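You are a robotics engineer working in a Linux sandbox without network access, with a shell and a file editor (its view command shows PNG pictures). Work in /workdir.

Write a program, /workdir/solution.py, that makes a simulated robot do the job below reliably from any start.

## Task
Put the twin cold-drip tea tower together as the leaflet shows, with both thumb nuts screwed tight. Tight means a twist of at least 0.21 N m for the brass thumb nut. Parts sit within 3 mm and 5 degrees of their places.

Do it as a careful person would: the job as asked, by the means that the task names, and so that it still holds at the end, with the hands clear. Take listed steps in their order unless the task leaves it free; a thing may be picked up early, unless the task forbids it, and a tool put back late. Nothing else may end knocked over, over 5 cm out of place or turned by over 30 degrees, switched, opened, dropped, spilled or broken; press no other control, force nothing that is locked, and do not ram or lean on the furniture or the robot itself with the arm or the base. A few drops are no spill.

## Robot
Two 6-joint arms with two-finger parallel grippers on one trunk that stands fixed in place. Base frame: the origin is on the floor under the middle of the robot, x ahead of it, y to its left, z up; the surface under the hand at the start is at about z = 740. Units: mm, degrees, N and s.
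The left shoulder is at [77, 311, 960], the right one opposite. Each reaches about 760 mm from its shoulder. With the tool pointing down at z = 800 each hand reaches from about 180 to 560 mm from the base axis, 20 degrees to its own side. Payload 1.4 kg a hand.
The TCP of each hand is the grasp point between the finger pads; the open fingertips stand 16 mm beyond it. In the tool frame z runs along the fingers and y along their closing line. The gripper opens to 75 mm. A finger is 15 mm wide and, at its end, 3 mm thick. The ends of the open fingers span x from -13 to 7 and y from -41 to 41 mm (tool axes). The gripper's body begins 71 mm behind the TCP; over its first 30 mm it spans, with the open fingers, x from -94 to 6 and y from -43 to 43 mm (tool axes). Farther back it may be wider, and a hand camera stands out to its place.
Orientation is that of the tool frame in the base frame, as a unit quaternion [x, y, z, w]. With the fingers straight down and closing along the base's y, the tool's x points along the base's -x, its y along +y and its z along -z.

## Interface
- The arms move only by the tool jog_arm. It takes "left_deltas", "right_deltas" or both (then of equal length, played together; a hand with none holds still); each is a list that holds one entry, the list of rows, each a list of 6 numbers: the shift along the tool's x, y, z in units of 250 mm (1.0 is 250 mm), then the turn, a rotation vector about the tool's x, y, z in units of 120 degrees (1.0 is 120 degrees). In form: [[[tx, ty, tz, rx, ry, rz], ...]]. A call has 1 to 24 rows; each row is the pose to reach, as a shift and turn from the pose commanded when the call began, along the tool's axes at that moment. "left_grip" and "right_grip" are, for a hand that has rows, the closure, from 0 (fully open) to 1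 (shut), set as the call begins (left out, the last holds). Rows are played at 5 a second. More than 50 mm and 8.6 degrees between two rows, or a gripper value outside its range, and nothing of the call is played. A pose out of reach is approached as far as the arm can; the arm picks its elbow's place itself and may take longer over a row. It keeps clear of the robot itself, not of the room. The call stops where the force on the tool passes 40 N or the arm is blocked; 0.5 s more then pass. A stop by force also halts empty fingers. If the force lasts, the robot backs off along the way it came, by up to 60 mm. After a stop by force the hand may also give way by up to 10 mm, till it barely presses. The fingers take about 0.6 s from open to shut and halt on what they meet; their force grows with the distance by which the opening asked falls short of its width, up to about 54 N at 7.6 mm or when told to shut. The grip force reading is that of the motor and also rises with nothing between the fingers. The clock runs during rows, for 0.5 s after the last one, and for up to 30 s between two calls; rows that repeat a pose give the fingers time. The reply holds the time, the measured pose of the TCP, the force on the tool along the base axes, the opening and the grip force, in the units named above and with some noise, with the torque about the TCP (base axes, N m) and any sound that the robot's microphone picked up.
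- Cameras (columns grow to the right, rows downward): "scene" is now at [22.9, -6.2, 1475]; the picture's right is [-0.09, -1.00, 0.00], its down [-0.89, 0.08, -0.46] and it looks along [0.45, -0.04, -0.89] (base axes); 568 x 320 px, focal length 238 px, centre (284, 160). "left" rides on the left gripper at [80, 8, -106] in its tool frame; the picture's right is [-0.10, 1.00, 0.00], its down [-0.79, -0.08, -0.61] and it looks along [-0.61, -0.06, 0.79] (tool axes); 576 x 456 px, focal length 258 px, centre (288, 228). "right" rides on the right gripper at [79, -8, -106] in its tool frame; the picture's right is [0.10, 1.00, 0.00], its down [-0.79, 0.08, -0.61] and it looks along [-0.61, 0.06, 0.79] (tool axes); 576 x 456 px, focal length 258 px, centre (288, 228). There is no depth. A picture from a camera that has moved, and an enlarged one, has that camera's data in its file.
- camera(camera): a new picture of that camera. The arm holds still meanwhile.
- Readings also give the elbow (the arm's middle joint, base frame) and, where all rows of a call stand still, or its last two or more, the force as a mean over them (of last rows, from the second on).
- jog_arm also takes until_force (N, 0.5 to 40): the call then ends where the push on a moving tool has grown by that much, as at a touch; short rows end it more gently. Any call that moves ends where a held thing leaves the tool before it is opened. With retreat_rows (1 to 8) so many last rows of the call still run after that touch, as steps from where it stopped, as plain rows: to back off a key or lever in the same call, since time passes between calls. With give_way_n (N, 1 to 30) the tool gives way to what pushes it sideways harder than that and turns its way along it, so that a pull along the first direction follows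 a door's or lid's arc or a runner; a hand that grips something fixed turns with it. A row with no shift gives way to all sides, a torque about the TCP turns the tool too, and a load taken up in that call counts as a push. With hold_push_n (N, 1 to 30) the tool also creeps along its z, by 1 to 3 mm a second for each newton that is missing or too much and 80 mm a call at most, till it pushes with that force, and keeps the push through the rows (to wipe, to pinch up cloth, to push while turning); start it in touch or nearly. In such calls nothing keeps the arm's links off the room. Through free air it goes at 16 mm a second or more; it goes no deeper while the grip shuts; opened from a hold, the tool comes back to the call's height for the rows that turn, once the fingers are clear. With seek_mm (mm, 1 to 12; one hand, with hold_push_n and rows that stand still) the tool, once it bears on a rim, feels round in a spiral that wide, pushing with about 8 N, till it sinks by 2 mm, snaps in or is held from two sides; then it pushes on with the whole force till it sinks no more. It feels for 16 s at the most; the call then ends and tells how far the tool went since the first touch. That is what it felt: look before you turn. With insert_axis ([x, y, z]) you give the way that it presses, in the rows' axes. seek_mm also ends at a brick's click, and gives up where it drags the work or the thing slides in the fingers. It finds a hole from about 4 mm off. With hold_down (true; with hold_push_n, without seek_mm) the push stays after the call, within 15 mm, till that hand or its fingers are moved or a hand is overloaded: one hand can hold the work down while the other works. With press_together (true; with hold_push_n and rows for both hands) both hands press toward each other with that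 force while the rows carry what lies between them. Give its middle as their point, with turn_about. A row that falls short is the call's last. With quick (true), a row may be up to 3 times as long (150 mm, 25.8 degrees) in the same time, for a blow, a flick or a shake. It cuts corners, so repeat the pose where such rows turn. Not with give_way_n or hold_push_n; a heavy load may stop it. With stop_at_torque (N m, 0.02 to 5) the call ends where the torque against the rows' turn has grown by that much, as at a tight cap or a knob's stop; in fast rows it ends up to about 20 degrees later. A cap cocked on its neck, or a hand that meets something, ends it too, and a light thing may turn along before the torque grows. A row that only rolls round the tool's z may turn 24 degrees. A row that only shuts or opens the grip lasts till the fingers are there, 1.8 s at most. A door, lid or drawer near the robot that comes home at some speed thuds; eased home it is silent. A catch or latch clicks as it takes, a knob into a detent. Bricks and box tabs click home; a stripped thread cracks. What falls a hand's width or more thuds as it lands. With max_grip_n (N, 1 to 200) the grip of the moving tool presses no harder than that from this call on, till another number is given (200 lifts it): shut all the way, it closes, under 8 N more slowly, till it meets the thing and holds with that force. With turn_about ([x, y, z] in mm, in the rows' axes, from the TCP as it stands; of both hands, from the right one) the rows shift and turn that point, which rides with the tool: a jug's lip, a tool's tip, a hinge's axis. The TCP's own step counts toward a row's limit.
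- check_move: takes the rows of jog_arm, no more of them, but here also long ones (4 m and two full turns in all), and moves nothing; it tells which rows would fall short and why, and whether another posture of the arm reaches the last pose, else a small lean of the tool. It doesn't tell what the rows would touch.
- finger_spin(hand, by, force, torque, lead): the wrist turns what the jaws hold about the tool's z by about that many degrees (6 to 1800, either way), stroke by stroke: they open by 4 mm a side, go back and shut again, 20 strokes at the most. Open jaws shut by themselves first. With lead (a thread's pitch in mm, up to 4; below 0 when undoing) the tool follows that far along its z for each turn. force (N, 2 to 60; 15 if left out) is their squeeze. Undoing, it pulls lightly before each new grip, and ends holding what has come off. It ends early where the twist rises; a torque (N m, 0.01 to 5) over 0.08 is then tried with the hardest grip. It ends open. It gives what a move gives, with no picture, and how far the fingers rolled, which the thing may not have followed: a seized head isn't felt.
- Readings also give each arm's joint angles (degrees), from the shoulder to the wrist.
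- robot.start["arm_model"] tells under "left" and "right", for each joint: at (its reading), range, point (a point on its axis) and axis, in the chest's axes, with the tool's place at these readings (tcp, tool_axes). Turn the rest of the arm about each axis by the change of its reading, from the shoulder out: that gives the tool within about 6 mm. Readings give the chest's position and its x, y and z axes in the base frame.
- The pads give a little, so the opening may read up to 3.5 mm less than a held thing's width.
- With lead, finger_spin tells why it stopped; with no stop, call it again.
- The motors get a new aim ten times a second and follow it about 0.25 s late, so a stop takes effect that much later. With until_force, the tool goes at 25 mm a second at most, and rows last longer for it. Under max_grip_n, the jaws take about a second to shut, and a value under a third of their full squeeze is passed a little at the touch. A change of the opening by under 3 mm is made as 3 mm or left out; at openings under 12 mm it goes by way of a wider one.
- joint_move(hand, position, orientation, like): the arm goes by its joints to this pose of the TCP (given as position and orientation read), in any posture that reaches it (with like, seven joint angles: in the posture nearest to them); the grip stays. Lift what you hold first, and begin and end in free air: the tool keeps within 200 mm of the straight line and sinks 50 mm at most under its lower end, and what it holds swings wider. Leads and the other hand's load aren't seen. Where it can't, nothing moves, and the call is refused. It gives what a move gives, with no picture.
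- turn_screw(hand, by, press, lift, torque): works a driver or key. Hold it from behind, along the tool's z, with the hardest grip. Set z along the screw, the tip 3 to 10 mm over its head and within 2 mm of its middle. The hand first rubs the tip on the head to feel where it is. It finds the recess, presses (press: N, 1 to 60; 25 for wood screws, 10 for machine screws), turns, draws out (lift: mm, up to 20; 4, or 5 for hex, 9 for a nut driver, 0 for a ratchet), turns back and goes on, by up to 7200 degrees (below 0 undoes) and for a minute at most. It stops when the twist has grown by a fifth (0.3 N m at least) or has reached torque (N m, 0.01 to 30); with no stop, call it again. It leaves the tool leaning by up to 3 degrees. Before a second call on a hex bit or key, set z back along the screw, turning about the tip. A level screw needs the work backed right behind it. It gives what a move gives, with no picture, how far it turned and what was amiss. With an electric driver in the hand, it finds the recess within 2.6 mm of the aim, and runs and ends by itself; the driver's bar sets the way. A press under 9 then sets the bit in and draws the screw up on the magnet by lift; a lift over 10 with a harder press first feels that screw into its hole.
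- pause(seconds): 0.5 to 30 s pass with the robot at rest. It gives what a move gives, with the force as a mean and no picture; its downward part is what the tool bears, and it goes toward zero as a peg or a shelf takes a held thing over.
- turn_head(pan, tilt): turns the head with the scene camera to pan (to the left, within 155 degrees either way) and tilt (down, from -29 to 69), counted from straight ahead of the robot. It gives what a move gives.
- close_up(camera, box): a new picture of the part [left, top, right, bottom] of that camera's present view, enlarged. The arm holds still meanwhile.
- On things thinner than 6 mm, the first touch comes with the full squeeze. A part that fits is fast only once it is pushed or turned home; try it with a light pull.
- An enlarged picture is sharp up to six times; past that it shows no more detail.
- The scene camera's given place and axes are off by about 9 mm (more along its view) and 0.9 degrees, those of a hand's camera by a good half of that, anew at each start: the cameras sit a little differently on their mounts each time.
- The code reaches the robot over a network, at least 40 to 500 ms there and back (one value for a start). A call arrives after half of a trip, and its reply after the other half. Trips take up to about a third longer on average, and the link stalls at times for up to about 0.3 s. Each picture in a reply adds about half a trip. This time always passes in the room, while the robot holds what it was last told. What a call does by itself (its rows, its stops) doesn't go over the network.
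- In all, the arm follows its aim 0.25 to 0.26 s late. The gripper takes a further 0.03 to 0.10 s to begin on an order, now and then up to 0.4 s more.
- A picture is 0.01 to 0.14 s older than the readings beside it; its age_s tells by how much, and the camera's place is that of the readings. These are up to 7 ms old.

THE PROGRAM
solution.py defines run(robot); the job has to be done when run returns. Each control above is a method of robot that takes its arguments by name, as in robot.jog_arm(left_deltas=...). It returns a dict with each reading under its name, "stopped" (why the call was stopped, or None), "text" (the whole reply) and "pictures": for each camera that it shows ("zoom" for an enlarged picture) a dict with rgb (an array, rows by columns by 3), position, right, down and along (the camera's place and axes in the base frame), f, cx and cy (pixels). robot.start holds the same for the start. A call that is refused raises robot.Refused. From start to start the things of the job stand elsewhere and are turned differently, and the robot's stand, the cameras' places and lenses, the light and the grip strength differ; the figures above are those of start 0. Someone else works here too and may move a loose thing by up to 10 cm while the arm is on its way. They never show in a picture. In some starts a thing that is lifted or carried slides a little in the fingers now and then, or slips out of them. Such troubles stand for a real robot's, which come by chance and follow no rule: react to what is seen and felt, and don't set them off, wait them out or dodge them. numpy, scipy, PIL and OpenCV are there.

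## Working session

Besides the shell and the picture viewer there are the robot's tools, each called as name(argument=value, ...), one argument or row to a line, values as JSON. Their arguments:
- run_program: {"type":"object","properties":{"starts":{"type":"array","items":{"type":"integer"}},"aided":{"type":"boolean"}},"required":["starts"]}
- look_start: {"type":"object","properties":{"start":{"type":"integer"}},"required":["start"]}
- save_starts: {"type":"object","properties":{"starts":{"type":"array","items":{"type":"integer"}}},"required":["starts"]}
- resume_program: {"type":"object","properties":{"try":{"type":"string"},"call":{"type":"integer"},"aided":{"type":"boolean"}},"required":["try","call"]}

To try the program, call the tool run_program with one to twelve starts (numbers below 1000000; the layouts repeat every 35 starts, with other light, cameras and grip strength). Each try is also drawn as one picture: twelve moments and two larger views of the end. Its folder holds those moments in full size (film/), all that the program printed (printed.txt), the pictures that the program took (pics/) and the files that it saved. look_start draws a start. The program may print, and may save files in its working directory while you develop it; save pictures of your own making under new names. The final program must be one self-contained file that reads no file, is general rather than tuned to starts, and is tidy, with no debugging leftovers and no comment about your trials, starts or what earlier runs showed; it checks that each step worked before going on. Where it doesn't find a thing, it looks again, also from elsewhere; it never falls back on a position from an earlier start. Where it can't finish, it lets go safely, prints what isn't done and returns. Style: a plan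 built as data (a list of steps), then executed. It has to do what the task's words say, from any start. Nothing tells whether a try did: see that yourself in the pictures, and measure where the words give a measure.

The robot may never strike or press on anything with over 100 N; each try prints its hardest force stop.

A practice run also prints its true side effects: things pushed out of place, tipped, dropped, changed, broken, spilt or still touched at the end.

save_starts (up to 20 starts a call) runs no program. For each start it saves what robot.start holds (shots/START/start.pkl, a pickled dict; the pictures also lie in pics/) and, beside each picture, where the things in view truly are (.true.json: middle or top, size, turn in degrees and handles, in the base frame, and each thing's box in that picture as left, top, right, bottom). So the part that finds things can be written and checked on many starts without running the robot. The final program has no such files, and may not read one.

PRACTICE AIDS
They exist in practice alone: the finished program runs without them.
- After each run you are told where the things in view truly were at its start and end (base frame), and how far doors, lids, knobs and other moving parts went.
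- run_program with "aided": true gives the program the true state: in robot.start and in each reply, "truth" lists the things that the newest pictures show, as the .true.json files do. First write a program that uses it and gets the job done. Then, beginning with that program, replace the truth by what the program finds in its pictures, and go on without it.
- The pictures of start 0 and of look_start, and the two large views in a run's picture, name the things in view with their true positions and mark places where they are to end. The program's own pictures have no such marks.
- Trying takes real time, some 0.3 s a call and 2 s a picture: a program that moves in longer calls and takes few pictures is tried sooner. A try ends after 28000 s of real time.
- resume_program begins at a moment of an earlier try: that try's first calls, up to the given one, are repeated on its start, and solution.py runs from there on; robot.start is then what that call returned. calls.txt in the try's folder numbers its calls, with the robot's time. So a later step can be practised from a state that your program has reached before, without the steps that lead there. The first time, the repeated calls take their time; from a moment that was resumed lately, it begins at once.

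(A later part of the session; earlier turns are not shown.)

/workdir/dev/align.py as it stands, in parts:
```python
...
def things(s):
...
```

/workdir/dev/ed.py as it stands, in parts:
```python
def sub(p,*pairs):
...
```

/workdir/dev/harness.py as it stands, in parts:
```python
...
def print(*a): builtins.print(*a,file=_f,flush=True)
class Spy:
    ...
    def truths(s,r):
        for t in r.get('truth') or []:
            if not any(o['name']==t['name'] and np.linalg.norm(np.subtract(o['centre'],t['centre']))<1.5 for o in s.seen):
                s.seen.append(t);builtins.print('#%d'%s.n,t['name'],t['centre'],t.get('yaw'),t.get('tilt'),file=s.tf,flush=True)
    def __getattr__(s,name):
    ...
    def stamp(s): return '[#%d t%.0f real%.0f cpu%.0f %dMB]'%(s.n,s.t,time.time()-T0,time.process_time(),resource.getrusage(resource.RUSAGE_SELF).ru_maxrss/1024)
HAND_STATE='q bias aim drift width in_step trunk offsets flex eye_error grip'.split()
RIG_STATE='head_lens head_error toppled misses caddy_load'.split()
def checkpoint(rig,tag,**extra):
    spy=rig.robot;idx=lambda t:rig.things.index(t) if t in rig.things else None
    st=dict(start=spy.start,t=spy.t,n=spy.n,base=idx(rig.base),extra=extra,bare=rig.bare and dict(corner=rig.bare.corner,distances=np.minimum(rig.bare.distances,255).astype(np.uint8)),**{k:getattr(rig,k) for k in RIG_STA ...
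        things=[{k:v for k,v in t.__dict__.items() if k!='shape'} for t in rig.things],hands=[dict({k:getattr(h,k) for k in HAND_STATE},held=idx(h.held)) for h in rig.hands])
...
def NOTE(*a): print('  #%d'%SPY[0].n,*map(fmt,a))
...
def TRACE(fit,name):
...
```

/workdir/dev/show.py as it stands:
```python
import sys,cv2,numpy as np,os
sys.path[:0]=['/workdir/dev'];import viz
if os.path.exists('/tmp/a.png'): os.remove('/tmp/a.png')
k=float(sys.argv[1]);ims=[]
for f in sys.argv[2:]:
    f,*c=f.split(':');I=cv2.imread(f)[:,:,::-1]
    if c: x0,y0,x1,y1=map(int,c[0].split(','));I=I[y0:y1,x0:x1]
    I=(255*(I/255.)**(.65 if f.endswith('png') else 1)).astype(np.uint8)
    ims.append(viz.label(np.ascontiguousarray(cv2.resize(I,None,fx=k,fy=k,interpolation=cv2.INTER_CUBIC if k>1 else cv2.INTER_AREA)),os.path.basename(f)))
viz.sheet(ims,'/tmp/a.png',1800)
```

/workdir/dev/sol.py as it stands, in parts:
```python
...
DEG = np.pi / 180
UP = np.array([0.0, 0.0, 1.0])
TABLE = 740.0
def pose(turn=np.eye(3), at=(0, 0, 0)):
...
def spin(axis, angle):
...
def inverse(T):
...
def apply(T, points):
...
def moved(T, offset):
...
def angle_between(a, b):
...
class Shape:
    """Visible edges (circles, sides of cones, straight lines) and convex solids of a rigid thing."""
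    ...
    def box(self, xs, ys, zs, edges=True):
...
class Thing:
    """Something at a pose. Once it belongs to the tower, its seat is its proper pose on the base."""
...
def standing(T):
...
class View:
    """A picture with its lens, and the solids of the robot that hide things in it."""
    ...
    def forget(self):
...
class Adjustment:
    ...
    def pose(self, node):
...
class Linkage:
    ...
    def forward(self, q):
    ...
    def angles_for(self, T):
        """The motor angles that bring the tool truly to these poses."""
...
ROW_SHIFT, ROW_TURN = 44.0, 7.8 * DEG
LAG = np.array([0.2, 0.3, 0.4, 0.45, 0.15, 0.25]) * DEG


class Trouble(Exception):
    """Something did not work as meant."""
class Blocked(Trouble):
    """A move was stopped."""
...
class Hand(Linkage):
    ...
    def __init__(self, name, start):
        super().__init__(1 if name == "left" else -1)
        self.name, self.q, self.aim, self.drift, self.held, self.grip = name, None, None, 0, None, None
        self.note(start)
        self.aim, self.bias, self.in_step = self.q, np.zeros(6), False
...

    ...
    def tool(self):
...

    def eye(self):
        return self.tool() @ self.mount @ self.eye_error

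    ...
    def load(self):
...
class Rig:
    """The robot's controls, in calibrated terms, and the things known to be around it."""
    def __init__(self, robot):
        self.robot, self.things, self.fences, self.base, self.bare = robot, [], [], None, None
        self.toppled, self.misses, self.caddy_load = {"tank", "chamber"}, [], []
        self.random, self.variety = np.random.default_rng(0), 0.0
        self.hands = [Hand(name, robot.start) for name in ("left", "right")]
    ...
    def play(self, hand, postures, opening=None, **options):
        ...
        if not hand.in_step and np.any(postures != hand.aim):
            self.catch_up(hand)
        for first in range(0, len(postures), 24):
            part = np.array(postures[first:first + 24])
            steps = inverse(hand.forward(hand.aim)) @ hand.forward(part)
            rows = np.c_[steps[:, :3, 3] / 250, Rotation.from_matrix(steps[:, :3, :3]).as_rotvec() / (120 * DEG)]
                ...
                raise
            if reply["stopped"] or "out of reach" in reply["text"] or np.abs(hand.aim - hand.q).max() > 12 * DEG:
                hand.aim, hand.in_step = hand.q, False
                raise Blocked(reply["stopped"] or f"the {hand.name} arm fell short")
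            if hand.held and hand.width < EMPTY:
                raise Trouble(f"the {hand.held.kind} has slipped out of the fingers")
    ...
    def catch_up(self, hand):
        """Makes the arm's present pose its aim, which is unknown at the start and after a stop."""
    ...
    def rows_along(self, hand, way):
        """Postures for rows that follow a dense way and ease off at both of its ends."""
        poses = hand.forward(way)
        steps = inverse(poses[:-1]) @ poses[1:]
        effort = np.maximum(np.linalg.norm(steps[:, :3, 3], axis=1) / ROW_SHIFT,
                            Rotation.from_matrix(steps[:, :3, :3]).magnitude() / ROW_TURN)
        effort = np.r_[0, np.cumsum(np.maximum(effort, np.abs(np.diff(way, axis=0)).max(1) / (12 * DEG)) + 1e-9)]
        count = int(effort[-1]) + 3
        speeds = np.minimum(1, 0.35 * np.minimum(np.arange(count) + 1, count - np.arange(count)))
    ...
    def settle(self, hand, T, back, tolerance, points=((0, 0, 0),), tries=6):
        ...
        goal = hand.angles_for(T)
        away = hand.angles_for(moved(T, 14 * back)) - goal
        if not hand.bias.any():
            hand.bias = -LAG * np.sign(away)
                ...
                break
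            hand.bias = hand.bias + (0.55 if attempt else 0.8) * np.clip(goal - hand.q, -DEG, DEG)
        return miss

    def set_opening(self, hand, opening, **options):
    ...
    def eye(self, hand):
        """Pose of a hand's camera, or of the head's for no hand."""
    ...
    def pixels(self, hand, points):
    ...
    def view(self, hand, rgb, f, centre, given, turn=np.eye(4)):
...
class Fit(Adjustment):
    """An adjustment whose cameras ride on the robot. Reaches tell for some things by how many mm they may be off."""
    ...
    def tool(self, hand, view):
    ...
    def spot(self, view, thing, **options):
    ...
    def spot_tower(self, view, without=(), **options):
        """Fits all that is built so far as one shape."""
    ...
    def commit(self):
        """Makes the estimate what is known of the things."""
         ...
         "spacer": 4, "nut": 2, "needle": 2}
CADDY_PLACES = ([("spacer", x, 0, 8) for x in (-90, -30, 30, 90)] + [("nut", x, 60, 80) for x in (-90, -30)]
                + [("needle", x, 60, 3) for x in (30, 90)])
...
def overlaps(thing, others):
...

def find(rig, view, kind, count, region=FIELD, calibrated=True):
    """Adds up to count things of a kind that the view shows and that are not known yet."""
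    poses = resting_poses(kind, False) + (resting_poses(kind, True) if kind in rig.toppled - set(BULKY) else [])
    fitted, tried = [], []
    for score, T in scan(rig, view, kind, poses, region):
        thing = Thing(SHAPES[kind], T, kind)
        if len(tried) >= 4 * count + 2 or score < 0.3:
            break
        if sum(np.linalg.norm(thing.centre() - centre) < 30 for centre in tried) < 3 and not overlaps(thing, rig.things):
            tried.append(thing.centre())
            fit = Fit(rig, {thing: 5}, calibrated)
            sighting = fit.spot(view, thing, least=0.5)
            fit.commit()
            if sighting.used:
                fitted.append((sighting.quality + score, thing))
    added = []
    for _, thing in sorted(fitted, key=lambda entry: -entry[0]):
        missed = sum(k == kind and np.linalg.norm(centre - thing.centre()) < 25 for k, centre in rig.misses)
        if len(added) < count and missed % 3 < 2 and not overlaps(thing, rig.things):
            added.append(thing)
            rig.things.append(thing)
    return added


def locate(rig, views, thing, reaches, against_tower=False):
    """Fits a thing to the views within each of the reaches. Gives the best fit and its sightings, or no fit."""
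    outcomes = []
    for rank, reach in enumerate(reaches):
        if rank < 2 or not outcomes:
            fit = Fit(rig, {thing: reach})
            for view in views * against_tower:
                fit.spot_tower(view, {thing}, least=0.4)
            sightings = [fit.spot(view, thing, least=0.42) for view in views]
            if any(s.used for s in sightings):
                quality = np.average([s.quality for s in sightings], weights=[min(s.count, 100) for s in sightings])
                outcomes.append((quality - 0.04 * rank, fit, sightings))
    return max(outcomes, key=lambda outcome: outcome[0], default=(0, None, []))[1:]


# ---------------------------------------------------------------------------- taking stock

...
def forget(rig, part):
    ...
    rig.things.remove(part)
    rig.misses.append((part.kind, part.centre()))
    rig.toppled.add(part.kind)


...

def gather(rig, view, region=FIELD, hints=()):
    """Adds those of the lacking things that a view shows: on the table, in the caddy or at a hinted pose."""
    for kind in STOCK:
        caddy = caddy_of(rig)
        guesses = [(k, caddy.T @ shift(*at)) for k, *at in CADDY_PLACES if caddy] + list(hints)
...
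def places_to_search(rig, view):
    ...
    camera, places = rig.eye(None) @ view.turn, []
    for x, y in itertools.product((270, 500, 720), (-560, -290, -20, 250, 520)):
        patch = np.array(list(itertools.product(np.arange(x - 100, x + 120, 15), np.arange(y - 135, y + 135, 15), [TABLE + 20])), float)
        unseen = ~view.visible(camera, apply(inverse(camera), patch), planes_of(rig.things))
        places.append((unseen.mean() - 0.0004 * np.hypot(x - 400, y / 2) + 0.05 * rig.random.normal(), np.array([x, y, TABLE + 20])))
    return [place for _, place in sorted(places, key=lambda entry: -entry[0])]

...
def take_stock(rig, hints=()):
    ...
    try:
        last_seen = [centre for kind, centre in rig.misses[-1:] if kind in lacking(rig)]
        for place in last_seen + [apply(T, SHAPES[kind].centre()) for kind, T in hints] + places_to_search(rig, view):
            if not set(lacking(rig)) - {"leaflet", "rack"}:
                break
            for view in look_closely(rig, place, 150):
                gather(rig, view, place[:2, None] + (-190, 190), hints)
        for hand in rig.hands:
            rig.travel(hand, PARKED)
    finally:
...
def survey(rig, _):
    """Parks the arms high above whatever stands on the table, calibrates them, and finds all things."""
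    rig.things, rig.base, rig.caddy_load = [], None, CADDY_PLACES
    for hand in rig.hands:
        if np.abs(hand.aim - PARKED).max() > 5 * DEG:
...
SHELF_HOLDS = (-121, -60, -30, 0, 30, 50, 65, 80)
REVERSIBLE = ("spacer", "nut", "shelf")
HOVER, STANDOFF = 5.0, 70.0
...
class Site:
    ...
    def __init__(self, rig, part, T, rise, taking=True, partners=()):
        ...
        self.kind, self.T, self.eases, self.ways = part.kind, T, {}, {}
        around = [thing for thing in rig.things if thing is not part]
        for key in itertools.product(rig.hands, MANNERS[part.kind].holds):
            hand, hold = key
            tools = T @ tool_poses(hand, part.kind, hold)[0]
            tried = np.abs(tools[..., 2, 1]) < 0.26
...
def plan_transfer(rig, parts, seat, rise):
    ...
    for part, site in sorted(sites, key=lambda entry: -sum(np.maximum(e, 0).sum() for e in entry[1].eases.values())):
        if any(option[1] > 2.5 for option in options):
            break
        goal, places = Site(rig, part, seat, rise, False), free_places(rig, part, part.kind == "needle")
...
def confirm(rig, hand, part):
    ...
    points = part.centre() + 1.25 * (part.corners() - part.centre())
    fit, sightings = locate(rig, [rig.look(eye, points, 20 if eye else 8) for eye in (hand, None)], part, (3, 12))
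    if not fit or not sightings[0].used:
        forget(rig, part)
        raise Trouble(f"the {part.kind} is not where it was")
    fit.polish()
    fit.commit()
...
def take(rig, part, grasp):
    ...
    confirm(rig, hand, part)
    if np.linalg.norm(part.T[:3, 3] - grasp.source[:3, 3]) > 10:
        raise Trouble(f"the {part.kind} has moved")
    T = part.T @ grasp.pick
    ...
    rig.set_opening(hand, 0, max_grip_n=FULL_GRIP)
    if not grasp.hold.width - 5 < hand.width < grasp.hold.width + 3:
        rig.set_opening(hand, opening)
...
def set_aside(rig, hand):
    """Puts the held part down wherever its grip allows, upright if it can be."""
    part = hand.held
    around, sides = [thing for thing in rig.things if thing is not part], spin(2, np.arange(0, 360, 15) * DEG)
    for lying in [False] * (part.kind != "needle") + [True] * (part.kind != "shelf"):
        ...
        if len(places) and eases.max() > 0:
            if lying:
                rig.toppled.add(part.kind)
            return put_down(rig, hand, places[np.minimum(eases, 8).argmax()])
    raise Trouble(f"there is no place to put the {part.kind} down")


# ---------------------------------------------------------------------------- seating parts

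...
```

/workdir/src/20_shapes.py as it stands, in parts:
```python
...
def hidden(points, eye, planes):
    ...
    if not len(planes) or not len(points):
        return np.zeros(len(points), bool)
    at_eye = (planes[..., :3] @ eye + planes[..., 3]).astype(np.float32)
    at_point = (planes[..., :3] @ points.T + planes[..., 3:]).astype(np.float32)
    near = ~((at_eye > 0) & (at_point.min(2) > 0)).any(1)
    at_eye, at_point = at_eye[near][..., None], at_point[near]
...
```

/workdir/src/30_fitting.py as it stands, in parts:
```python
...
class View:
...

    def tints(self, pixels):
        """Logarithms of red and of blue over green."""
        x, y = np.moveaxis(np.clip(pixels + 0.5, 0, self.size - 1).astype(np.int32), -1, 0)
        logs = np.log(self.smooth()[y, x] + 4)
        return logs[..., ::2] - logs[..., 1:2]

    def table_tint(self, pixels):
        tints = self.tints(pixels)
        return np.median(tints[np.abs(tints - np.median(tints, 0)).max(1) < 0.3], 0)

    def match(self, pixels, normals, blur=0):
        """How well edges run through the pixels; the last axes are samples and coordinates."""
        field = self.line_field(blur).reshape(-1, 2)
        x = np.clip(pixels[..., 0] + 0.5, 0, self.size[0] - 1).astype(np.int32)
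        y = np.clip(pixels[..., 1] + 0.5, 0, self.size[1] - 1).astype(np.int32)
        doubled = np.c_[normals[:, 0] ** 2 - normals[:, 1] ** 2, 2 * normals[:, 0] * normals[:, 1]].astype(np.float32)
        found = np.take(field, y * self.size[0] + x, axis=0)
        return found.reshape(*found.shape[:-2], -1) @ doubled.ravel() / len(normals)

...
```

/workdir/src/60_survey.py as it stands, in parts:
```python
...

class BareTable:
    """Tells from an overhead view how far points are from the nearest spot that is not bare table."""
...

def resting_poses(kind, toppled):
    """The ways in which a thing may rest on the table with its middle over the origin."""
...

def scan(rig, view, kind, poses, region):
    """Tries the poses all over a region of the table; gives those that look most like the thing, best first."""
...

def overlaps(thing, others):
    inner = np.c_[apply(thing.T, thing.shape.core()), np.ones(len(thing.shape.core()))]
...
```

```bash
cd /workdir; grep -E '^#1[0-9][0-9][0-9]' runs/027_start70/truth.txt | head -40; f(){ cut -c1-170 $1/out.txt | grep -v locate | grep -v doubt | grep -v ' tower 2 '; }; f runs/027_start70 | awk '/#1126 grasp/{p=1} p' | grep -v 'confirm ' | grep -v 'at grasp'| head -40;  python3 dev/show.py 0.62 runs/027_start70/v/1086_sight.jpg runs/027_start70/v/1094_sight.jpg
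```

```text
#1081 walnut lid [247.0, -351.0, 787.0] 16.0 0
#1083 walnut lid [294.0, -39.0, 1187.0] 162.0 32
#1084 walnut lid [404.0, 23.0, 1088.0] 141.0 1
#1087 walnut lid [410.0, 26.0, 1088.0] 141.0 3
#1092 walnut lid [412.0, 27.0, 1088.0] 141.0 3
#1096 walnut lid [413.0, 29.0, 1087.0] 141.0 0
#1103 walnut lid [415.0, 32.0, 1088.0] 141.0 1
#1107 walnut lid [415.0, 34.0, 1087.0] 140.0 3
#1110 walnut lid [417.0, 35.0, 1087.0] 140.0 2
#1111 walnut lid [325.0, -167.0, 796.0] 61.0 8
#1112 walnut lid [321.0, -171.0, 785.0] 61.0 8
#1115 walnut lid [320.0, -175.0, 757.0] 61.0 0
#1116 walnut lid [320.0, -174.0, 750.0] 61.0 0
#1133 walnut lid [318.0, -177.0, 750.0] 60.0 0
#1134 walnut lid [317.0, -178.0, 785.0] 60.0 0
#1136 walnut lid [404.0, 26.0, 1088.0] 125.0 0
#1139 walnut lid [409.0, 28.0, 1088.0] 125.0 3
#1148 walnut lid [411.0, 29.0, 1088.0] 124.0 3
#1151 walnut lid [412.0, 31.0, 1088.0] 124.0 1
#1155 walnut lid [413.0, 32.0, 1087.0] 124.0 1
#1163 walnut lid [476.0, -299.0, 1110.0] 47.0 32
#1164 walnut lid [327.0, -296.0, 783.0] 30.0 3
#1167 walnut lid [323.0, -298.0, 757.0] 30.0 0
#1169 walnut lid [323.0, -297.0, 750.0] 30.0 0
#1189 walnut lid [322.0, -291.0, 774.0] 30.0 1
#1191 walnut lid [407.0, 25.0, 1088.0] 65.0 2
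#1203 walnut lid [414.0, 28.0, 1088.0] 66.0 3
#1206 walnut lid [416.0, 27.0, 1087.0] 66.0 1
#1213 walnut lid [417.0, 25.0, 1087.0] 66.0 1
#1216 walnut lid [328.0, -170.0, 785.0] 16.0 5
#1219 walnut lid [326.0, -171.0, 754.0] 16.0 5
#1220 walnut lid [330.0, -178.0, 751.0] 16.0 3
#1222 walnut lid [330.0, -178.0, 749.0] 15.0 0
#1240 walnut lid [326.0, -179.0, 784.0] 15.0 1
#1271 walnut lid [419.0, 38.0, 1087.0] -26.0 1
#1272 walnut lid [351.0, -230.0, 822.0] -138.0 18
#1273 walnut lid [324.0, -294.0, 781.0] -150.0 8
#1277 walnut lid [324.0, -297.0, 758.0] -150.0 0
#1298 walnut lid [322.0, -295.0, 786.0] -150.0 0
#1300 walnut lid [403.0, 16.0, 1105.0] -160.0 0
  #1126 grasp right 18.64 6.92 [319.74 -176.83 740] [18.5 57 6] 50.00 [1.19 4.44 22.36] [404.65 27.42 1051]
  #1129 confirmed [-0.08 3.36 0.09 -0.11 -0.01 -0]
  #1133 shut [0.71 -1.5 0.61 0.1 0.09 0.21] 54.20
  #1138 sight li:0.75/88 TW:0.83/149 ta:0.58/255 | li:0.00/0 TW:0.79/83 ta:0.75/74
  #1146 sight li:0.82/87 TW:0.76/144 ta:0.55/253 | li:0.00/0 TW:0.78/86 ta:0.74/76
  #1146 hover 5.01 21.08 [-3.26 -3.81 28.08 -3.2 0.2 -0.34]
  #1154 sight li:0.90/84 TW:0.77/139 ta:0.58/247 | li:0.00/0 TW:0.75/108 ta:0.74/72
  #1154 hover 7.72 21.00 [-3.7 -6.78 28 -1.15 -0.59 -0.51]
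fit part: lid at 45 mm along, 311 mm up: the right arm fell short
  #1169 put down [-1.04 -0.43 0.65 -0.1 0.11 0]
  #1179 grasp left 16.12 4.90 [319.57 -301.04 740] [18.5 57 6] 50.00 [1.19 4.44 22.36] [404.74 28.73 1051]
  #1184 confirmed [1.31 3.22 0.08 0.31 -0.11 0]
  #1188 shut [-1.52 -0.22 -0.6 0.08 -0.03 0.15] 55.70
  #1193 sight li:0.86/98 TW:0.73/132 ta:0.60/247 | li:0.00/0 TW:0.75/488 ta:0.64/165
  #1201 sight li:0.86/96 TW:0.65/121 ta:0.64/236 | li:0.00/0 TW:0.75/482 ta:0.65/167
  #1201 hover 7.27 20.96 [-6.63 -3 27.96 0.1 2.65 0.29]
  #1209 sight li:0.87/95 TW:0.57/122 ta:0.62/226 | li:0.00/0 TW:0.73/476 ta:0.69/139
  #1209 hover 10.23 20.06 [-9.68 -3.32 27.06 0.88 -0.07 0.77]
fit part: lid at 45 mm along, 311 mm up: the left arm fell short
  #1220 put down [-5.33 -3.91 4.99 -0.84 1.31 -0.24]
  #1231 grasp right 22.43 5.20 [323.91 -180.33 740] [18.5 57 6] 40.00 [-3.86 0 23.1] [406.07 29.01 1051]
  #1235 confirmed [1.14 -2.24 0.15 -0.13 0.14 0]
  #1239 shut [0.77 1.52 0.01 0.11 -0.02 0.18] 54.30
  #1244 sight li:0.72/84 TW:0.75/168 ta:0.53/235 | li:0.28/12 TW:0.75/352 ta:0.70/167
  #1252 sight li:0.71/81 TW:0.70/153 ta:0.55/243 | li:0.00/4 TW:0.76/308 ta:0.63/161
  #1252 hover 5.25 21.42 [-2.52 -4.61 28.42 -3.25 0.43 -0.15]
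  #1260 sight li:0.76/84 TW:0.65/149 ta:0.58/230 | li:0.00/0 TW:0.74/289 ta:0.60/159
  #1260 hover 9.36 20.46 [-2.3 -9.07 27.46 -0.51 0.54 -0.26]
  #1268 sight li:0.85/84 TW:0.38/156 ta:0.55/232 | li:0.00/0 TW:0.77/259 ta:0.66/140
  #1268 hover 8.74 10.77 [-2.03 -8.5 17.77 1.68 0.36 0.16]
fit part: lid at 45 mm along, 311 mm up: the right arm fell short
  #1278 put down [-1.16 -1.16 0.44 -0.21 0.14 -0.15]
  #1288 grasp right 24.99 6.25 [319.18 -301.42 740] [18.5 57 6] 40.00 [-1.93 -3.34 23.1] [406.24 30.67 1051]
  #1292 confirmed [0.02 2.65 0.33 -0.14 -0.04 -0]
  #1297 shut [0.31 -0.05 0.54 0.01 -0.09 0.3] 54.30
  #1303 sight li:0.80/82 TW:0.82/177 ta:0.63/236 | li:0.00/3 TW:0.73/444 ta:0.59/161
  #1311 sight li:0.80/81 TW:0.81/169 ta:0.62/243 | li:0.00/0 TW:0.76/408 ta:0.62/155
  #1311 hover 3.21 21.14 [-2 -2.51 28.14 -2.64 0.27 -0.2]
  #1319 sight li:0.82/84 TW:0.78/137 ta:0.66/229 | li:0.00/2 TW:0.75/397 ta:0.62/147
  #1319 hover 7.29 20.73 [-0.88 -7.24 27.73 -1.05 1.04 0.03]
```

View /tmp/a.png

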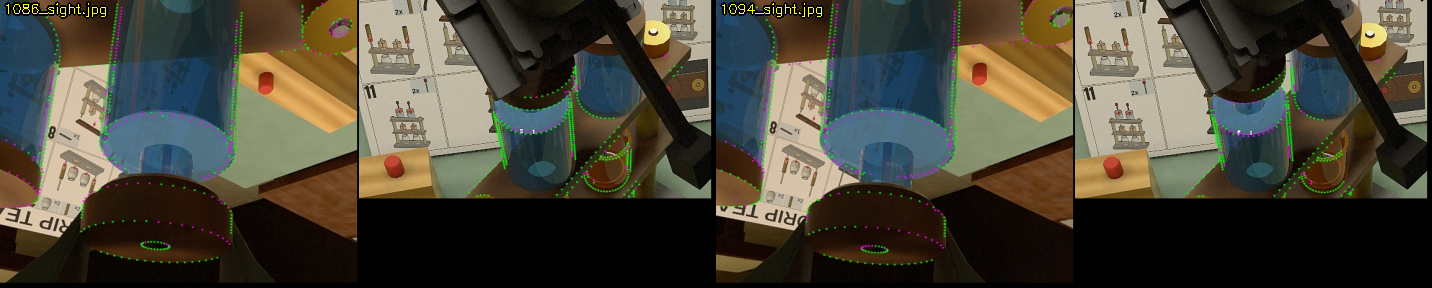

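```bash
cd /workdir; cp -r src old/src_b; ls dev | tr '\n' ' '; cat dev/off.py; cat dev/ed.py; cat dev/t_plan.py; ls shots | tr '\n' ' '; python3 - <<'E'
import json,glob
for s in (2,28,0,24):
    d={}
    for f in glob.glob(f'shots/{s}/pics/*.true.json'):
        J=json.load(open(f))
        for t in (J if isinstance(J,list) else J['things']): d[(t['name'],tuple(t['centre']))]=t
    print(s,len(d),[(k,d[k].get('tilt')) for k in d if 'tank' in k[0] or 'rack' in k[0] or 'cham' in k[0]])
print(sorted({k[0] for k in d}))
E
```

```text
__pycache__ align.py brief.sh ck17.pkl data.py dims.py dims1.py dims2.py dims3.py e1.py e2.py e3.py e4.py e5.py e6.py ed.py fit1.py fit2.py fit3.py fit4.py fric.py g1.py harness.py kin.py lag.py maps.py mont.py off.py r6.py rect.py resume.txt rig0.py sfm.py show.py sol.py stiff.py t_find.py t_lock.py t_plan.py t_stroke.py t_vp.py undef.py viz.py x1.py x2.py x3.py x4.py x5.py x6.py x7.py x8.py x9.py # offline rig from a checkpoint
import sys,pickle,time;sys.path[:0]=['/workdir/dev','/workdir']
from sol import *
np.set_printoptions(precision=1,suppress=True,linewidth=170)
def rig_of(path):
    st=pickle.load(open(path,'rb'))
    class R: start=st['start']
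    rig=Rig(R);rig.head_lens,rig.head_error=st['head_lens'],st['head_error']
    for d in st['things']:
        t=Thing(SHAPES[d['kind']],d['T'],d['kind']);t.__dict__.update(d);rig.things.append(t)
    rig.base=rig.things[st['base']]
    for h,d in zip(rig.hands,st['hands']): h.__dict__.update(d);h.held=None if d['held'] is None else rig.things[d['held']]
    return rig
def sub(p,*pairs):
    p='/workdir/src/'+p if '/' not in p else p;s=open(p).read()
    for a,b in zip(pairs[::2],pairs[1::2]):
        assert s.count(a)==1,(p,a,s.count(a));s=s.replace(a,b)
    open(p,'w').write(s)
import sys,pickle,time;sys.path[:0]=['/workdir/dev','/workdir']
from sol import *
from tr import truth
np.set_printoptions(precision=1,suppress=True,linewidth=170)
def world(s):
    st=pickle.load(open(f'/workdir/shots/{s}/start.pkl','rb'))
    class R: start=st
    rig=Rig(R);out=[]
    for t in truth(s):
        k=t['name'].split()[-1]
        if k=='needle': continue
        if t['tilt']==0 or k=='shelf': out.append(Thing(SHAPES[k],shift(*t['centre'][:2],t['centre'][2]-t['size'][2]/2)@spin(2,t['yaw']*DEG),k))
    sp=[t for t in out if t.kind=='spacer'];C=pose(sp[0].T[:3,:3],np.mean([t.T[:3,3] for t in sp],0)-8*UP)
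    out+=[Thing(SHAPES['caddy'],C,'caddy')]+[Thing(SHAPES[k],C@shift(*p),k) for k,*p in CADDY_PLACES if k!='spacer']
    rig.things=out;rig.base=b=[t for t in out if t.kind=='base'][0];b.seat=np.eye(4);b.T=b.T@spin(2,np.pi*(b.T[0,0]>0))
    old=[Thing(t.shape,t.T) for t in out]
    rig.bare=lambda p:clearance((p*(1,1,0)+(TABLE+15)*UP).reshape(-1,1,3),np.zeros(1),old,60).reshape(p.shape[:-1])
    for h in rig.hands: h.q=h.aim=PARKED
    return rig
def pitch(T): return np.degrees(np.arctan2(np.hypot(*T[:2,2]),-T[2,2]))*np.sign(-T[2,0])
if __name__=='__main__':
  for s in map(int,sys.argv[1:]):
    rig=world(s);o=[];t0=time.time()
    for st in PLAN[1:]:
        seat=shift(st.x,0,st.z);T=rig.base.T@seat
        if st.action is screw_tight:
            n=built(rig,'nut',st);n.seat=seat;n.T=T
            try: h,tools,w=plan_stroke(rig,n,NUT_OPENING);o.append('S:%s%d/%d'%(h.name[0],pitch(tools[0]),5*len(tools)-5))
            except Trouble: o.append('S:XXXX')
            continue
        c=[t for t in rig.loose() if t.kind==st.kind];keep=None
        if not c: c=[Thing(SHAPES[st.kind],shift(380,-380 if st.kind!='shelf' else 300,740 if st.kind!='shelf' else 752)@spin(2,np.pi/2),st.kind)];keep=rig.things;rig.things=rig.tower()+c
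        p=c[0];w=st.kind[:2]
        try:
            for _ in range(3):
                p,g=plan_transfer(rig,c,T,st.entry-st.z+18);c=[p]
                w+=':%s%d%s/%.0f'%(g.hand.name[0],round(pitch(g.place)),'@%d'%round(abs(g.place[0,3]),-1) if st.kind=='shelf' else '',g.ease);p.T=g.target
                if g.target is T: break
        except Trouble: w+=':XXXX'
        o.append(w);p.T=T;p.seat=seat
        if keep: rig.things=keep+[p]
    print(s,rig.base.T[:2,3].astype(int),round(heading(rig.base.T)/DEG),' '.join(o),'%.0fs'%(time.time()-t0),flush=True)
0 1 10 11 12 13 14 15 16 17 18 19 2 20 21 22 23 24 25 26 27 28 29 3 30 31 32 33 34 4 5 6 7 8 9 2 16 [(('amber leaf chamber', (535.0, -348.0, 776.0)), 0), (('blue water tank', (411.0, -227.0, 792.0)), 0), (('amber leaf chamber', (418.0, -591.0, 776.0)), 0)]
28 16 [(('amber leaf chamber', (318.0, -477.0, 776.0)), 0), (('blue water tank', (244.0, -348.0, 786.0)), 0), (('amber leaf chamber', (492.0, -512.0, 776.0)), 0), (('blue water tank', (470.0, -273.0, 792.0)), 0)]
0 16 [(('amber leaf chamber', (662.0, -458.0, 776.0)), 0), (('blue water tank', (647.0, -367.0, 786.0)), 0), (('amber leaf chamber', (489.0, -510.0, 776.0)), 0)]
24 16 [(('amber leaf chamber', (221.0, -187.0, 776.0)), 0), (('blue water tank', (572.0, -243.0, 771.0)), 80), (('amber leaf chamber', (542.0, -558.0, 776.0)), 0), (('blue water tank', (574.0, -344.0, 786.0)), 0)]
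['amber leaf chamber', 'bamboo spacer', 'blue water tank', 'glass flask', 'slate tower base', 'steel filter', 'walnut lid', 'walnut shelf']
```

```bash
cd /workdir; export OPENBLAS_NUM_THREADS=1; python3 - <<'E'
import sys;sys.path[:0]=['dev']
from ed import sub
sub('20_shapes.py','''        return np.zeros(len(points), bool)
    at_eye =''','''        return np.zeros(len(points), bool)
    if len(points) > 2000:
        return np.concatenate([hidden(chunk, eye, planes) for chunk in np.array_split(points, len(points) // 1000)])
    at_eye =''')
sub('30_fitting.py','''    def tints(self, pixels):
        """Logarithms of red and of blue over green."""
        x, y = np.moveaxis(np.clip(pixels + 0.5, 0, self.size - 1).astype(np.int32), -1, 0)
        logs = np.log(self.smooth()[y, x] + 4)
        return logs[..., ::2] - logs[..., 1:2]

    def table_tint(self, pixels):
        tints = self.tints(pixels)
        return np.median(tints[np.abs(tints - np.median(tints, 0)).max(1) < 0.3], 0)
''','''    def covered(self):
        """Which pixels show the robot."""
        grid = np.stack(np.meshgrid(*(np.arange(3, n, 6) for n in self.size)), -1)
        rays = np.dstack([(grid - self.centre) / self.f, np.ones(grid.shape[:2])])
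        coarse = hidden(2000 * rays.reshape(-1, 3), np.zeros(3), self.blockers).reshape(grid.shape[:2])
        return cv2.resize(coarse.astype(np.uint8), tuple(self.size), interpolation=cv2.INTER_NEAREST) > 0

    def tints(self):
        """Logarithms of red and of blue over green at each pixel."""
        logs = np.log(self.smooth() + 4)
        return logs[..., ::2] - logs[..., 1:2]

    def pick(self, image, pixels):
        """Values of an image of the picture's size at the pixels."""
        x = np.clip(pixels[..., 0] + 0.5, 0, self.size[0] - 1).astype(np.int32)
        y = np.clip(pixels[..., 1] + 0.5, 0, self.size[1] - 1).astype(np.int32)
        return np.take(image.reshape(-1, *image.shape[2:]), y * self.size[0] + x, axis=0)
''','''        field = self.line_field(blur).reshape(-1, 2)
        x = np.clip(pixels[..., 0] + 0.5, 0, self.size[0] - 1).astype(np.int32)
        y = np.clip(pixels[..., 1] + 0.5, 0, self.size[1] - 1).astype(np.int32)
''','','''        found = np.take(field, y * self.size[0] + x, axis=0)
''','''        found = self.pick(self.line_field(blur), pixels)
''')
s=open('src/60_survey.py').read()
a=s.index('class BareTable:');b=s.index('def resting_poses')
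s=s[:a]+'''def table_tint(tints):
    """The tint that prevails among those of points on the table."""
    return np.median(tints[np.abs(tints - np.median(tints, 0)).max(1) < 0.3], 0)


class BareTable:
    """The table's extent in an overhead view. Tells how far points are from the nearest spot that is not bare table."""

    def __init__(self, rig, view):
        tints = cv2.blur(view.tints(), (5, 5))
        bare = np.abs(tints - table_tint(tints[::9, ::9].reshape(-1, 2))).max(2) < 0.13
        self.distances = MAP_STEP * cv2.distanceTransform(bare.astype(np.uint8), cv2.DIST_L2, 3)
        self.corner = (rig.eye(None) @ view.turn)[:2, 3] + MAP_STEP * view.centre[::-1]
        xs, ys = (self.corner[k] - MAP_STEP * np.flatnonzero((self.distances > 8).mean(1 - k) > 0.12) for k in (0, 1))
        self.extent = np.array([(FIELD[0][0], xs.max()), (ys.min(), ys.max())])

    def __call__(self, points):
        cells = np.clip((self.corner - points[..., :2]) / MAP_STEP, 0, np.array(self.distances.shape) - 1).astype(int)
        return self.distances[cells[..., 0], cells[..., 1]]


'''+s[b:]
a=s.index('def scan(');b=s.index('def overlaps')
s=s[:a]+'''def with_ledges(rig, spots):
    """The spots on the table, and above them those on the flat tops of known things."""
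    layers = [spots]
    for thing in [thing for thing in rig.things if thing.kind in BULKY and thing.kind != "leaflet"]:
        for planes, corners in zip(thing.planes(), thing.shape.corners):
            top = apply(thing.T, corners)[:, 2].max()
            if np.ptp(corners[:, 1]) > 30:
                layers.append(spots[((spots + (top - 4) * UP) @ planes[:, :3].T + planes[:, 3]).max(1) < 0] + (top - TABLE) * UP)
    return np.vstack(layers)


def scan(rig, view, kind, poses, region):
    """Tries the poses all over a region of the table; gives those that look most like the thing, best first."""
    shape, camera, others = SHAPES[kind], rig.eye(view.hand) @ view.turn, planes_of(rig.things)
    back, big = inverse(camera), kind in BULKY
    step = 8 if big else 3.5
    spots = np.stack(np.meshgrid(np.arange(*region[0], step), np.arange(*region[1], step), 0), -1).reshape(-1, 3)
    ground = apply(back, spots[::max(1, len(spots) // 1500)] + TABLE * UP)
    ground = ground[view.visible(camera, ground, others)]
    if len(ground) < 20:
        return []
    tints = view.tints()
    tints -= table_tint(view.pick(tints, view.project(ground))) + TINTS[kind][:2]
    alike = np.where(view.covered(), 0.5, 1 / (1 + ((tints / np.float32(TINTS[kind][2:])) ** 2).sum(2) ** 2))
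    spots = with_ledges(rig, spots) if kind in rig.lost else spots
    middles = apply(back, spots + apply(poses[0], shape.core()).mean(0))
    near = np.array([(0, 0, 0), (1, 0, 0), (-1, 0, 0), (0, 1, 0), (0, -1, 0)]) * (25 if big else 9)
    keep = view.inside(view.project(middles), -15) & (np.max([view.pick(alike, view.project(middles + d)) for d in near], 0) > 0.5)
    keep[keep] = np.any([view.visible(camera, middles[keep] + d, others) for d in near[1:]], 0)
    spots, found = spots[keep], []
    offsets = (spots @ camera[:3, :3]).astype(np.float32)[:, None]
    cells = np.floor(spots / ((0.3 if big else 0.16) * np.median(np.linalg.norm(ground, axis=1)))) @ (1, 1000, 0.001)
    candidates = []
    for members in (np.flatnonzero(cells == cell) for cell in np.unique(cells)):
        for T in poses:
            colours = view.pick(alike, view.project(apply(back @ T, shape.core()[:16]).astype(np.float32) + offsets[members])).mean(1)
            if colours.max() > 0.3:
                good = colours > 0.55 * colours.max()
                candidates.append((colours[good], members[good].astype(np.int32), T))
    for colours, members, T in sorted(candidates, key=lambda entry: -entry[0].max())[:600]:
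        middle = spots[members].mean(0)
        points, normals, _, scale = view.outline(camera, shape, moved(T, middle), others[:0], 14 if big else 7)
        if len(points) >= 10:
            local = apply(back @ T, points).astype(np.float32) + offsets[members]
            blur = min((0, 1.2, 2.5, 5), key=lambda b: abs(b - 0.4 * step * scale))
            scores = view.match(view.project(local), normals, blur) * (0.4 + 0.6 * colours)
            for _ in range(2):
                at = spots[members[scores.argmax()]]
                found.append((scores.max(), moved(T, at)))
                scores[np.linalg.norm(spots[members] - at, axis=1) < 30] = 0
    return sorted(found, key=lambda entry: -entry[0])


'''+s[b:]
open('src/60_survey.py','w').write(s)
E
cat dev/t_find.py | head -40; cat tr.py
```

```text
from maps import *
sol.DEBUG='-v' in sys.argv
ims=[]
for run in RUNS:
    if len(sys.argv)>2 and run.split('start')[1] not in sys.argv: continue
    s,rig,mk=offline(run);v=mk();t0=time.time();tt=[]
    for k,n in(('leaflet',1),('base',1),('caddy',1),('rack',1),('shelf',2)):
        a=find(rig,v,k,n,calibrated=False);tt.append(time.time()-t0)
        if k=='caddy' and a: rig.things+=[Thing(SHAPES[k],a[0].T@shift(*p),k) for k,*p in CADDY_PLACES]
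    big=[t for t in rig.things if t.kind in('leaflet','rack')];first=list(rig.things)
    truth_calibrate(rig,mk,s);TT=rig.things;v=mk();rig.things=[t for t in TT if t.kind in('base','shelf','caddy','spacer')];rig.things+=big;t0=time.time()
    err=[(t.kind,int(min([np.linalg.norm(t.centre()-u.centre()) for u in first if u.kind==t.kind]+[999]))) for t in TT if t.kind in('base','shelf','caddy')]
    f=Fit(rig)
    for t in big: n=loose_node(f,t,15);f.spot(v,t,n);t.T=f.pose(n)
    for k in('tank','chamber','lid','filter','flask'): find(rig,v,k,2,toppled=k in('tank','chamber'));tt.append(time.time()-t0)
    err+=[(k,int(min([np.linalg.norm(np.array(t['centre'])-u.centre()) for u in rig.things if u.kind==k]+[999]))) for t in truth(s%35) if (k:=t['name'].split()[-1]) in('tank','chamber','lid','filter','flask')]
    print(s,len(first),len([t for t in rig.things if t.kind in('tank','chamber','lid','filter','flask')]),' '.join('%s%d'%(a[:2],b) for a,b in err),np.array(tt).round(1))
    f=Fit(rig);ims.append(label(overlay(f,[f.spot(v,t,f.node(t.T),least=-1) for t in rig.things],.55),str(s)))
sheet(ims,W=1950)
import json,glob,pickle
def truth(s):
    out=[]
    for c in('scene','right','left'):
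        for t in json.load(open(f'/workdir/shots/{s}/pics/000_{c}.true.json'))['things']:
            if not any(o['name']==t['name'] and o['centre']==t['centre'] for o in out): out.append(t)
    return out
if __name__=='__main__':
  for s in range(35):
    T=truth(s); st=pickle.load(open(f'/workdir/shots/{s}/start.pkl','rb'))
    print('---',s,len(T),st['chest position'],st['head pan, tilt'],st['left_position'],st['right_position'])
    d={}
    for t in T: d.setdefault(t['name'],[]).append(t)
    print('  '+' | '.join(n.split()[-1]+' '+' '.join('(%d,%d,%d;%d%s)'%(*t['centre'],t['yaw'],(' TILT%d'%t['tilt'] if t['tilt'] else '')) for t in L) for n,L in d.items() if 'spacer' not in n))
```

```bash
cd /workdir; export OPENBLAS_NUM_THREADS=1; python3 - <<'E'
import sys;sys.path[:0]=['dev']
from ed import sub
s=open('src/60_survey.py').read()
a=s.index('def find(')
s=s[:a]+'''def find(rig, view, kind, count, region=FIELD, calibrated=True):
    """Adds up to count things of a kind that the view clearly shows and that are not known yet. Doubtful ones become leads."""
    poses = resting_poses(kind, False) + (resting_poses(kind, True) if kind in (rig.lost | TIPPY) - set(BULKY) else [])
    fitted, tried = [], []
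    for score, T in scan(rig, view, kind, poses, region):
        thing = Thing(SHAPES[kind], T, kind)
        if len(tried) >= 4 * count + 2 or score < 0.3:
            break
        if sum(np.linalg.norm(thing.centre() - centre) < 30 for centre in tried) < 3 and not overlaps(thing, rig.things):
            tried.append(thing.centre())
            fit = Fit(rig, {thing: 5}, calibrated)
            sighting = fit.spot(view, thing, least=0.5)
            fit.commit()
            if sighting.used:
                refutations = sum(k == kind and np.linalg.norm(centre - thing.centre()) < 25 for k, centre in rig.refuted)
                fitted.append((sighting.quality + min(score, 0.9) - 0.2 * refutations, thing))
                thing.note = [sighting.quality, score, sighting.count]
    added = []
    for merit, thing in sorted(fitted, key=lambda entry: -entry[0]):
        if len(added) < count and not overlaps(thing, rig.things):
            NOTE("found" if merit > CLEAR else "lead", kind, thing.centre(), float(np.degrees(np.arccos(np.clip(thing.T[2, 2], -1, 1)))), thing.note)
            if merit > CLEAR:
                added.append(thing)
                rig.things.append(thing)
            elif not view.hand:
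                rig.leads.append((kind, thing.centre()))
    return added


def locate(rig, views, thing, reaches, against_tower=False, either_way=False):
    """Fits a thing to the views within each of the reaches, if need be end for end too. Gives the best fit and its sightings, or no fit."""
    outcomes, believed = [], thing.T
    turned = believed @ moved(spin(1, np.pi), 2 * thing.shape.core().mean(0) * UP)
    for (rank, reach), thing.T in itertools.product(enumerate(reaches), [believed] + [turned] * either_way):
        if rank < 2 or not outcomes:
            fit = Fit(rig, {thing: reach})
            for view in views * against_tower:
                fit.spot_tower(view, {thing}, least=0.4)
            sightings = [fit.spot(view, thing, least=0.42) for view in views]
            NOTE("   locate", thing.kind, reach, [s.quality for s in sightings], [s.count for s in sightings])
            if any(s.used for s in sightings):
                quality = np.average([s.quality for s in sightings], weights=[min(s.count, 100) for s in sightings])
                outcomes.append((quality - 0.04 * rank, fit, sightings))
    thing.T = believed
    return max(outcomes, key=lambda outcome: outcome[0], default=(0, None, []))[1:]
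'''
s=s.replace('''CADDY_PLACES =''','''TIPPY = {"tank", "chamber"}
CLEAR = 1.2           # the least merit, from outline and colour, with which a thing counts as found
CADDY_PLACES =''')
open('src/60_survey.py','w').write(s)
sub('50_rig.py','''        self.toppled, self.misses, self.caddy_load = {"tank", "chamber"}, [], []
''','''        self.lost, self.refuted, self.leads, self.caddy_load = set(), [], [], []
''','''self.name, self.q, self.aim, self.drift, self.held, self.grip = name, None, None, 0, None, None
''','''self.name, self.q, self.aim, self.drift = name, None, None, 0
        self.held, self.grip, self.origin = None, None, None
''','''            self.catch_up(hand)
        for first''','''            self.catch_up(hand)
        way = np.vstack([hand.aim, postures])
        postures = np.vstack([np.linspace(a, b, int(0.93 * effort) + 2)[1:] for a, b, effort in zip(way, way[1:], hand.efforts(way))])
        for first''','''        poses = hand.forward(way)
        steps = inverse(poses[:-1]) @ poses[1:]
        effort = np.maximum(np.linalg.norm(steps[:, :3, 3], axis=1) / ROW_SHIFT,
                            Rotation.from_matrix(steps[:, :3, :3]).magnitude() / ROW_TURN)
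        effort = np.r_[0, np.cumsum(np.maximum(effort, np.abs(np.diff(way, axis=0)).max(1) / (12 * DEG)) + 1e-9)]
''','''        effort = np.r_[0, np.cumsum(hand.efforts(way) + 1e-9)]
''','''    def eye(self):
        return self.tool()''','''    def efforts(self, way):
        """How many rows' worth each step between the postures is."""
        poses = self.forward(way)
        steps = inverse(poses[:-1]) @ poses[1:]
        return np.max([np.linalg.norm(steps[:, :3, 3], axis=1) / ROW_SHIFT, Rotation.from_matrix(steps[:, :3, :3]).magnitude() / ROW_TURN,
                       np.abs(np.diff(way, axis=0)).max(1) / (12 * DEG)], 0)

    def eye(self):
        return self.tool()''','''        away = hand.angles_for(moved(T, 14 * back)) - goal
''','''        away = np.clip(7 * (hand.angles_for(moved(T, 2 * back)) - goal), -5 * DEG, 5 * DEG)
''','''            hand.bias = hand.bias + (0.55 if attempt else 0.8) * np.clip(goal - hand.q, -DEG, DEG)
        return miss
''','''            hand.bias = np.clip(hand.bias + (0.55 if attempt else 0.8) * np.clip(goal - hand.q, -DEG, DEG), -MOST_BIAS, MOST_BIAS)
            if attempt and misses.mean(0) @ back > 6:
                raise Blocked(f"something is in the {hand.name} hand's way")
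''','''0.15, 0.25]) * DEG
''','''0.15, 0.25]) * DEG
MOST_BIAS = np.array([0.9, 1.3, 1.3, 3, 2, 3]) * DEG
''')
sub('65_calibration.py','''    rig.misses.append((part.kind, part.centre()))
    rig.toppled.add(part.kind)
''','''    rig.leads.append((part.kind, part.centre()))
    rig.lost.add(part.kind)
''','''def gather(rig, view, region=FIELD, hints=()):
    """Adds those of the lacking things that a view shows: on the table, in the caddy or at a hinted pose."""
''','''def gather(rig, view, region=FIELD, hints=()):
    """Adds those of the lacking things that a view shows: on the table, in the caddy or at a hinted pose."""
    region = np.clip(region, rig.bare.extent[:, :1], rig.bare.extent[:, 1:])
''','''    for x, y in itertools.product((270, 500, 720), (-560, -290, -20, 250, 520)):
        patch = np.array(list(itertools.product(np.arange(x - 100, x + 120, 15), np.arange(y - 135, y + 135, 15), [TABLE + 20])), float)
        unseen = ~view.visible(camera, apply(inverse(camera), patch), planes_of(rig.things))
        places.append((unseen.mean() - 0.0004 * np.hypot(x - 400, y / 2) + 0.05 * rig.random.normal(), np.array([x, y, TABLE + 20])))
''','''    for x, y in itertools.product((230, 440, 650), (-520, -260, 0, 260, 520)):
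        patch = np.array(list(itertools.product(np.arange(x - 90, x + 110, 15), np.arange(y - 130, y + 130, 15), [TABLE + 20])), float)
        unseen = ~view.visible(camera, apply(inverse(camera), patch), planes_of(rig.things))
        places.append((unseen.mean() - 0.0012 * np.hypot(x - 230, (y + 200) / 3) + 0.05 * rig.random.normal(), np.array([x, y, TABLE + 20])))
''','''        last_seen = [centre for kind, centre in rig.misses[-1:] if kind in lacking(rig)]
        for place in last_seen + [apply(T, SHAPES[kind].centre()) for kind, T in hints] + places_to_search(rig, view):
            if not set(lacking(rig)) - {"leaflet", "rack"}:
                break
            NOTE("searching", str(lacking(rig)), place)
            for view in look_closely(rig, place, 150):
                gather(rig, view, place[:2, None] + (-190, 190), hints)
''','''        leads, rig.leads = rig.leads + [(kind, apply(T, SHAPES[kind].centre())) for kind, T in hints], []
        for kind, place in leads + [(None, place) for place in places_to_search(rig, view)]:
            if (set(lacking(rig)) - {"leaflet", "rack"}) & ({kind} if kind else set(STOCK)):
                NOTE("searching", str(lacking(rig)), place)
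                for view in look_closely(rig, place, 150):
                    gather(rig, view, place[:2, None] + (-190, 190), hints)
        rig.lost |= set(lacking(rig))
''','''    rig.things, rig.base, rig.caddy_load = [], None, CADDY_PLACES
''','''    rig.things, rig.base, rig.leads, rig.caddy_load = [], None, [], CADDY_PLACES
''')
sub('80_skills.py','''part, (3, 12))
    TRACE(fit, "confirm")
    if not fit or not sightings[0].used:
        forget(rig, part)
''','''part, (3, 12),
                            either_way=not standing(part.T) and part.kind not in REVERSIBLE)
    TRACE(fit, "confirm")
    if not fit or not sightings[0].used:
        forget(rig, part)
        rig.refuted.append((part.kind, part.centre()))
''','''    if np.linalg.norm(part.T[:3, 3] - grasp.source[:3, 3]) > 10:
''','''    if np.linalg.norm(part.T[:3, 3] - grasp.source[:3, 3]) > 10 or angle_between(part.T[:3, 2], grasp.source[:3, 2]) > 15 * DEG:
''','''grasp.hold.width + 3:''','''grasp.hold.width + 5:''','''hand.aim - hand.q

''','''hand.aim - hand.q
    hand.origin = None if in_caddy(caddy_of(rig), part) else part.T

''','''            if lying:
                rig.toppled.add(part.kind)
            return put_down(rig, hand, places[np.minimum(eases, 8).argmax()])
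    raise Trouble(f"there is no place to put the {part.kind} down")
''','''            return put_down(rig, hand, places[np.minimum(eases, 8).argmax()])
    if hand.origin is None:
        raise Trouble(f"there is no place to put the {part.kind} down")
    put_down(rig, hand, hand.origin)
''','''"""Puts the held part down wherever its grip allows, upright if it can be."""
    part = hand.held
''','''"""Puts the held part down wherever its grip allows, upright if it can be, or else back where it was."""
    part = hand.held
    rig.lost.add(part.kind)
''')
sub('70_grasps.py','''        around = [thing for thing in rig.things if thing is not part]
        for key''','''        around = [thing for thing in rig.things if thing is not part]
        if part.kind == "shelf" and T[2, 3] < TABLE + 40:
            around.append(Thing(TRESTLE, T))
        for key''','''REVERSIBLE =''','''TRESTLE = Shape().box((-130, 130), (-70, 70), (-30, 0))
REVERSIBLE =''','''        if any(option[1] > 2.5 for option in options):
''','''        if any(option[1] > (6 if part.kind == "shelf" else 3.5) for option in options):
''')
sub('dev/harness.py',"RIG_STATE='head_lens head_error toppled misses caddy_load'","RIG_STATE='head_lens head_error lost refuted leads caddy_load'","eye_error grip'","eye_error grip origin'","dict(corner=rig.bare.corner,","dict(corner=rig.bare.corner,extent=rig.bare.extent,",
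"""            if not any(o['name']==t['name'] and np.linalg.norm(np.subtract(o['centre'],t['centre']))<1.5 for o in s.seen):
                s.seen.append(t);""","""            if not any(o['name']==t['name'] and o['centre']==t['centre'] for o in s.seen[-60:]):
                s.seen.append(t);""")
E
echo "LAST=1" > dev/x1.py; python3 build.py && python3 dev/undef.py dev/sol.py
cat > dev/off.py <<'E'
# offline rig from a checkpoint, and views from stored pickles
import sys,pickle,time,glob;sys.path[:0]=['/workdir/dev','/workdir']
import sol
from sol import *
np.set_printoptions(precision=1,suppress=True,linewidth=170)
def rig_of(path):
    st=pickle.load(open(path,'rb'))
    class R: start=st['start']
    rig=Rig(R)
    for k in 'head_lens head_error lost refuted leads caddy_load'.split():
        if k in st: setattr(rig,k,st[k])
    if st.get('bare'): rig.bare=BareTable.__new__(BareTable);rig.bare.__dict__.update(st['bare']);rig.bare.distances=np.float32(rig.bare.distances)
    for d in st['things']:
        t=Thing(SHAPES[d['kind']],d['T'],d['kind']);t.__dict__.update(d);rig.things.append(t)
    rig.base=rig.things[st['base']]
    for h,d in zip(rig.hands,st['hands']): h.__dict__.update(d);h.held=None if d['held'] is None else rig.things[d['held']]
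    return rig
def views_of(rig,path):
    out=[]
    for d in pickle.load(open(path,'rb')):
        v=View(np.ascontiguousarray(cv2.imdecode(d['jpg'],1)[:,:,::-1]),d['f'],d['centre']+.5,d['blockers'])
        v.hand=next((h for h in rig.hands if h.name==d['hand']),None);v.given,v.turn,v.stances=d['given'],d['turn'],dict(zip(rig.hands,d['stances']));v.things=d['things']
        for h in rig.hands: h.q,h.drift=np.array(v.stances[h][0]),v.stances[h][1]
        out.append(v)
    return out
def fmt(a):
    if isinstance(a,(list,tuple,np.ndarray)) and len(a) and not isinstance(a[0],str): return str(np.round(np.array(a,float),2).tolist()).replace(', ',' ').replace('.0 ',' ').replace('.0]',']')
    return '%.2f'%a if isinstance(a,float) else str(a)
def talk(): sol.NOTE=lambda *a:print('  ',*map(fmt,a))
E
cat build.py; grep -n "^def NOTE\|^NOTE" dev/sol.py
```

```text
unused angles in steps
unused frames in points
unused local in clearance
unused marks in rows_along
unused shape in resting_poses
unused lift in resting_poses
unused kinds in lacking
unused caddy in gather
unused things in look_closely
unused ring in look_closely
unused way in ease_of_leaving
unused points in confirm
unused height in line_up
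never used: {'run'}
methods never used: ['doubt']
import glob,sys,re
src=''.join(open(f).read() for f in sorted(glob.glob('/workdir/src/*.py')))
clean=''.join(l for l in src.splitlines(True) if not re.match(r'\s*(NOTE|TRACE|KEEP_VIEW)\(',l))
open('/workdir/dev/sol.py','w').write(clean)
if sys.argv[1:]==['final']: open('/workdir/solution.py','w').write(clean)
elif len(sys.argv)>1: open('/workdir/solution.py','w').write(src+''.join('\n\n'+open(f).read() for f in sys.argv[1:]))
```

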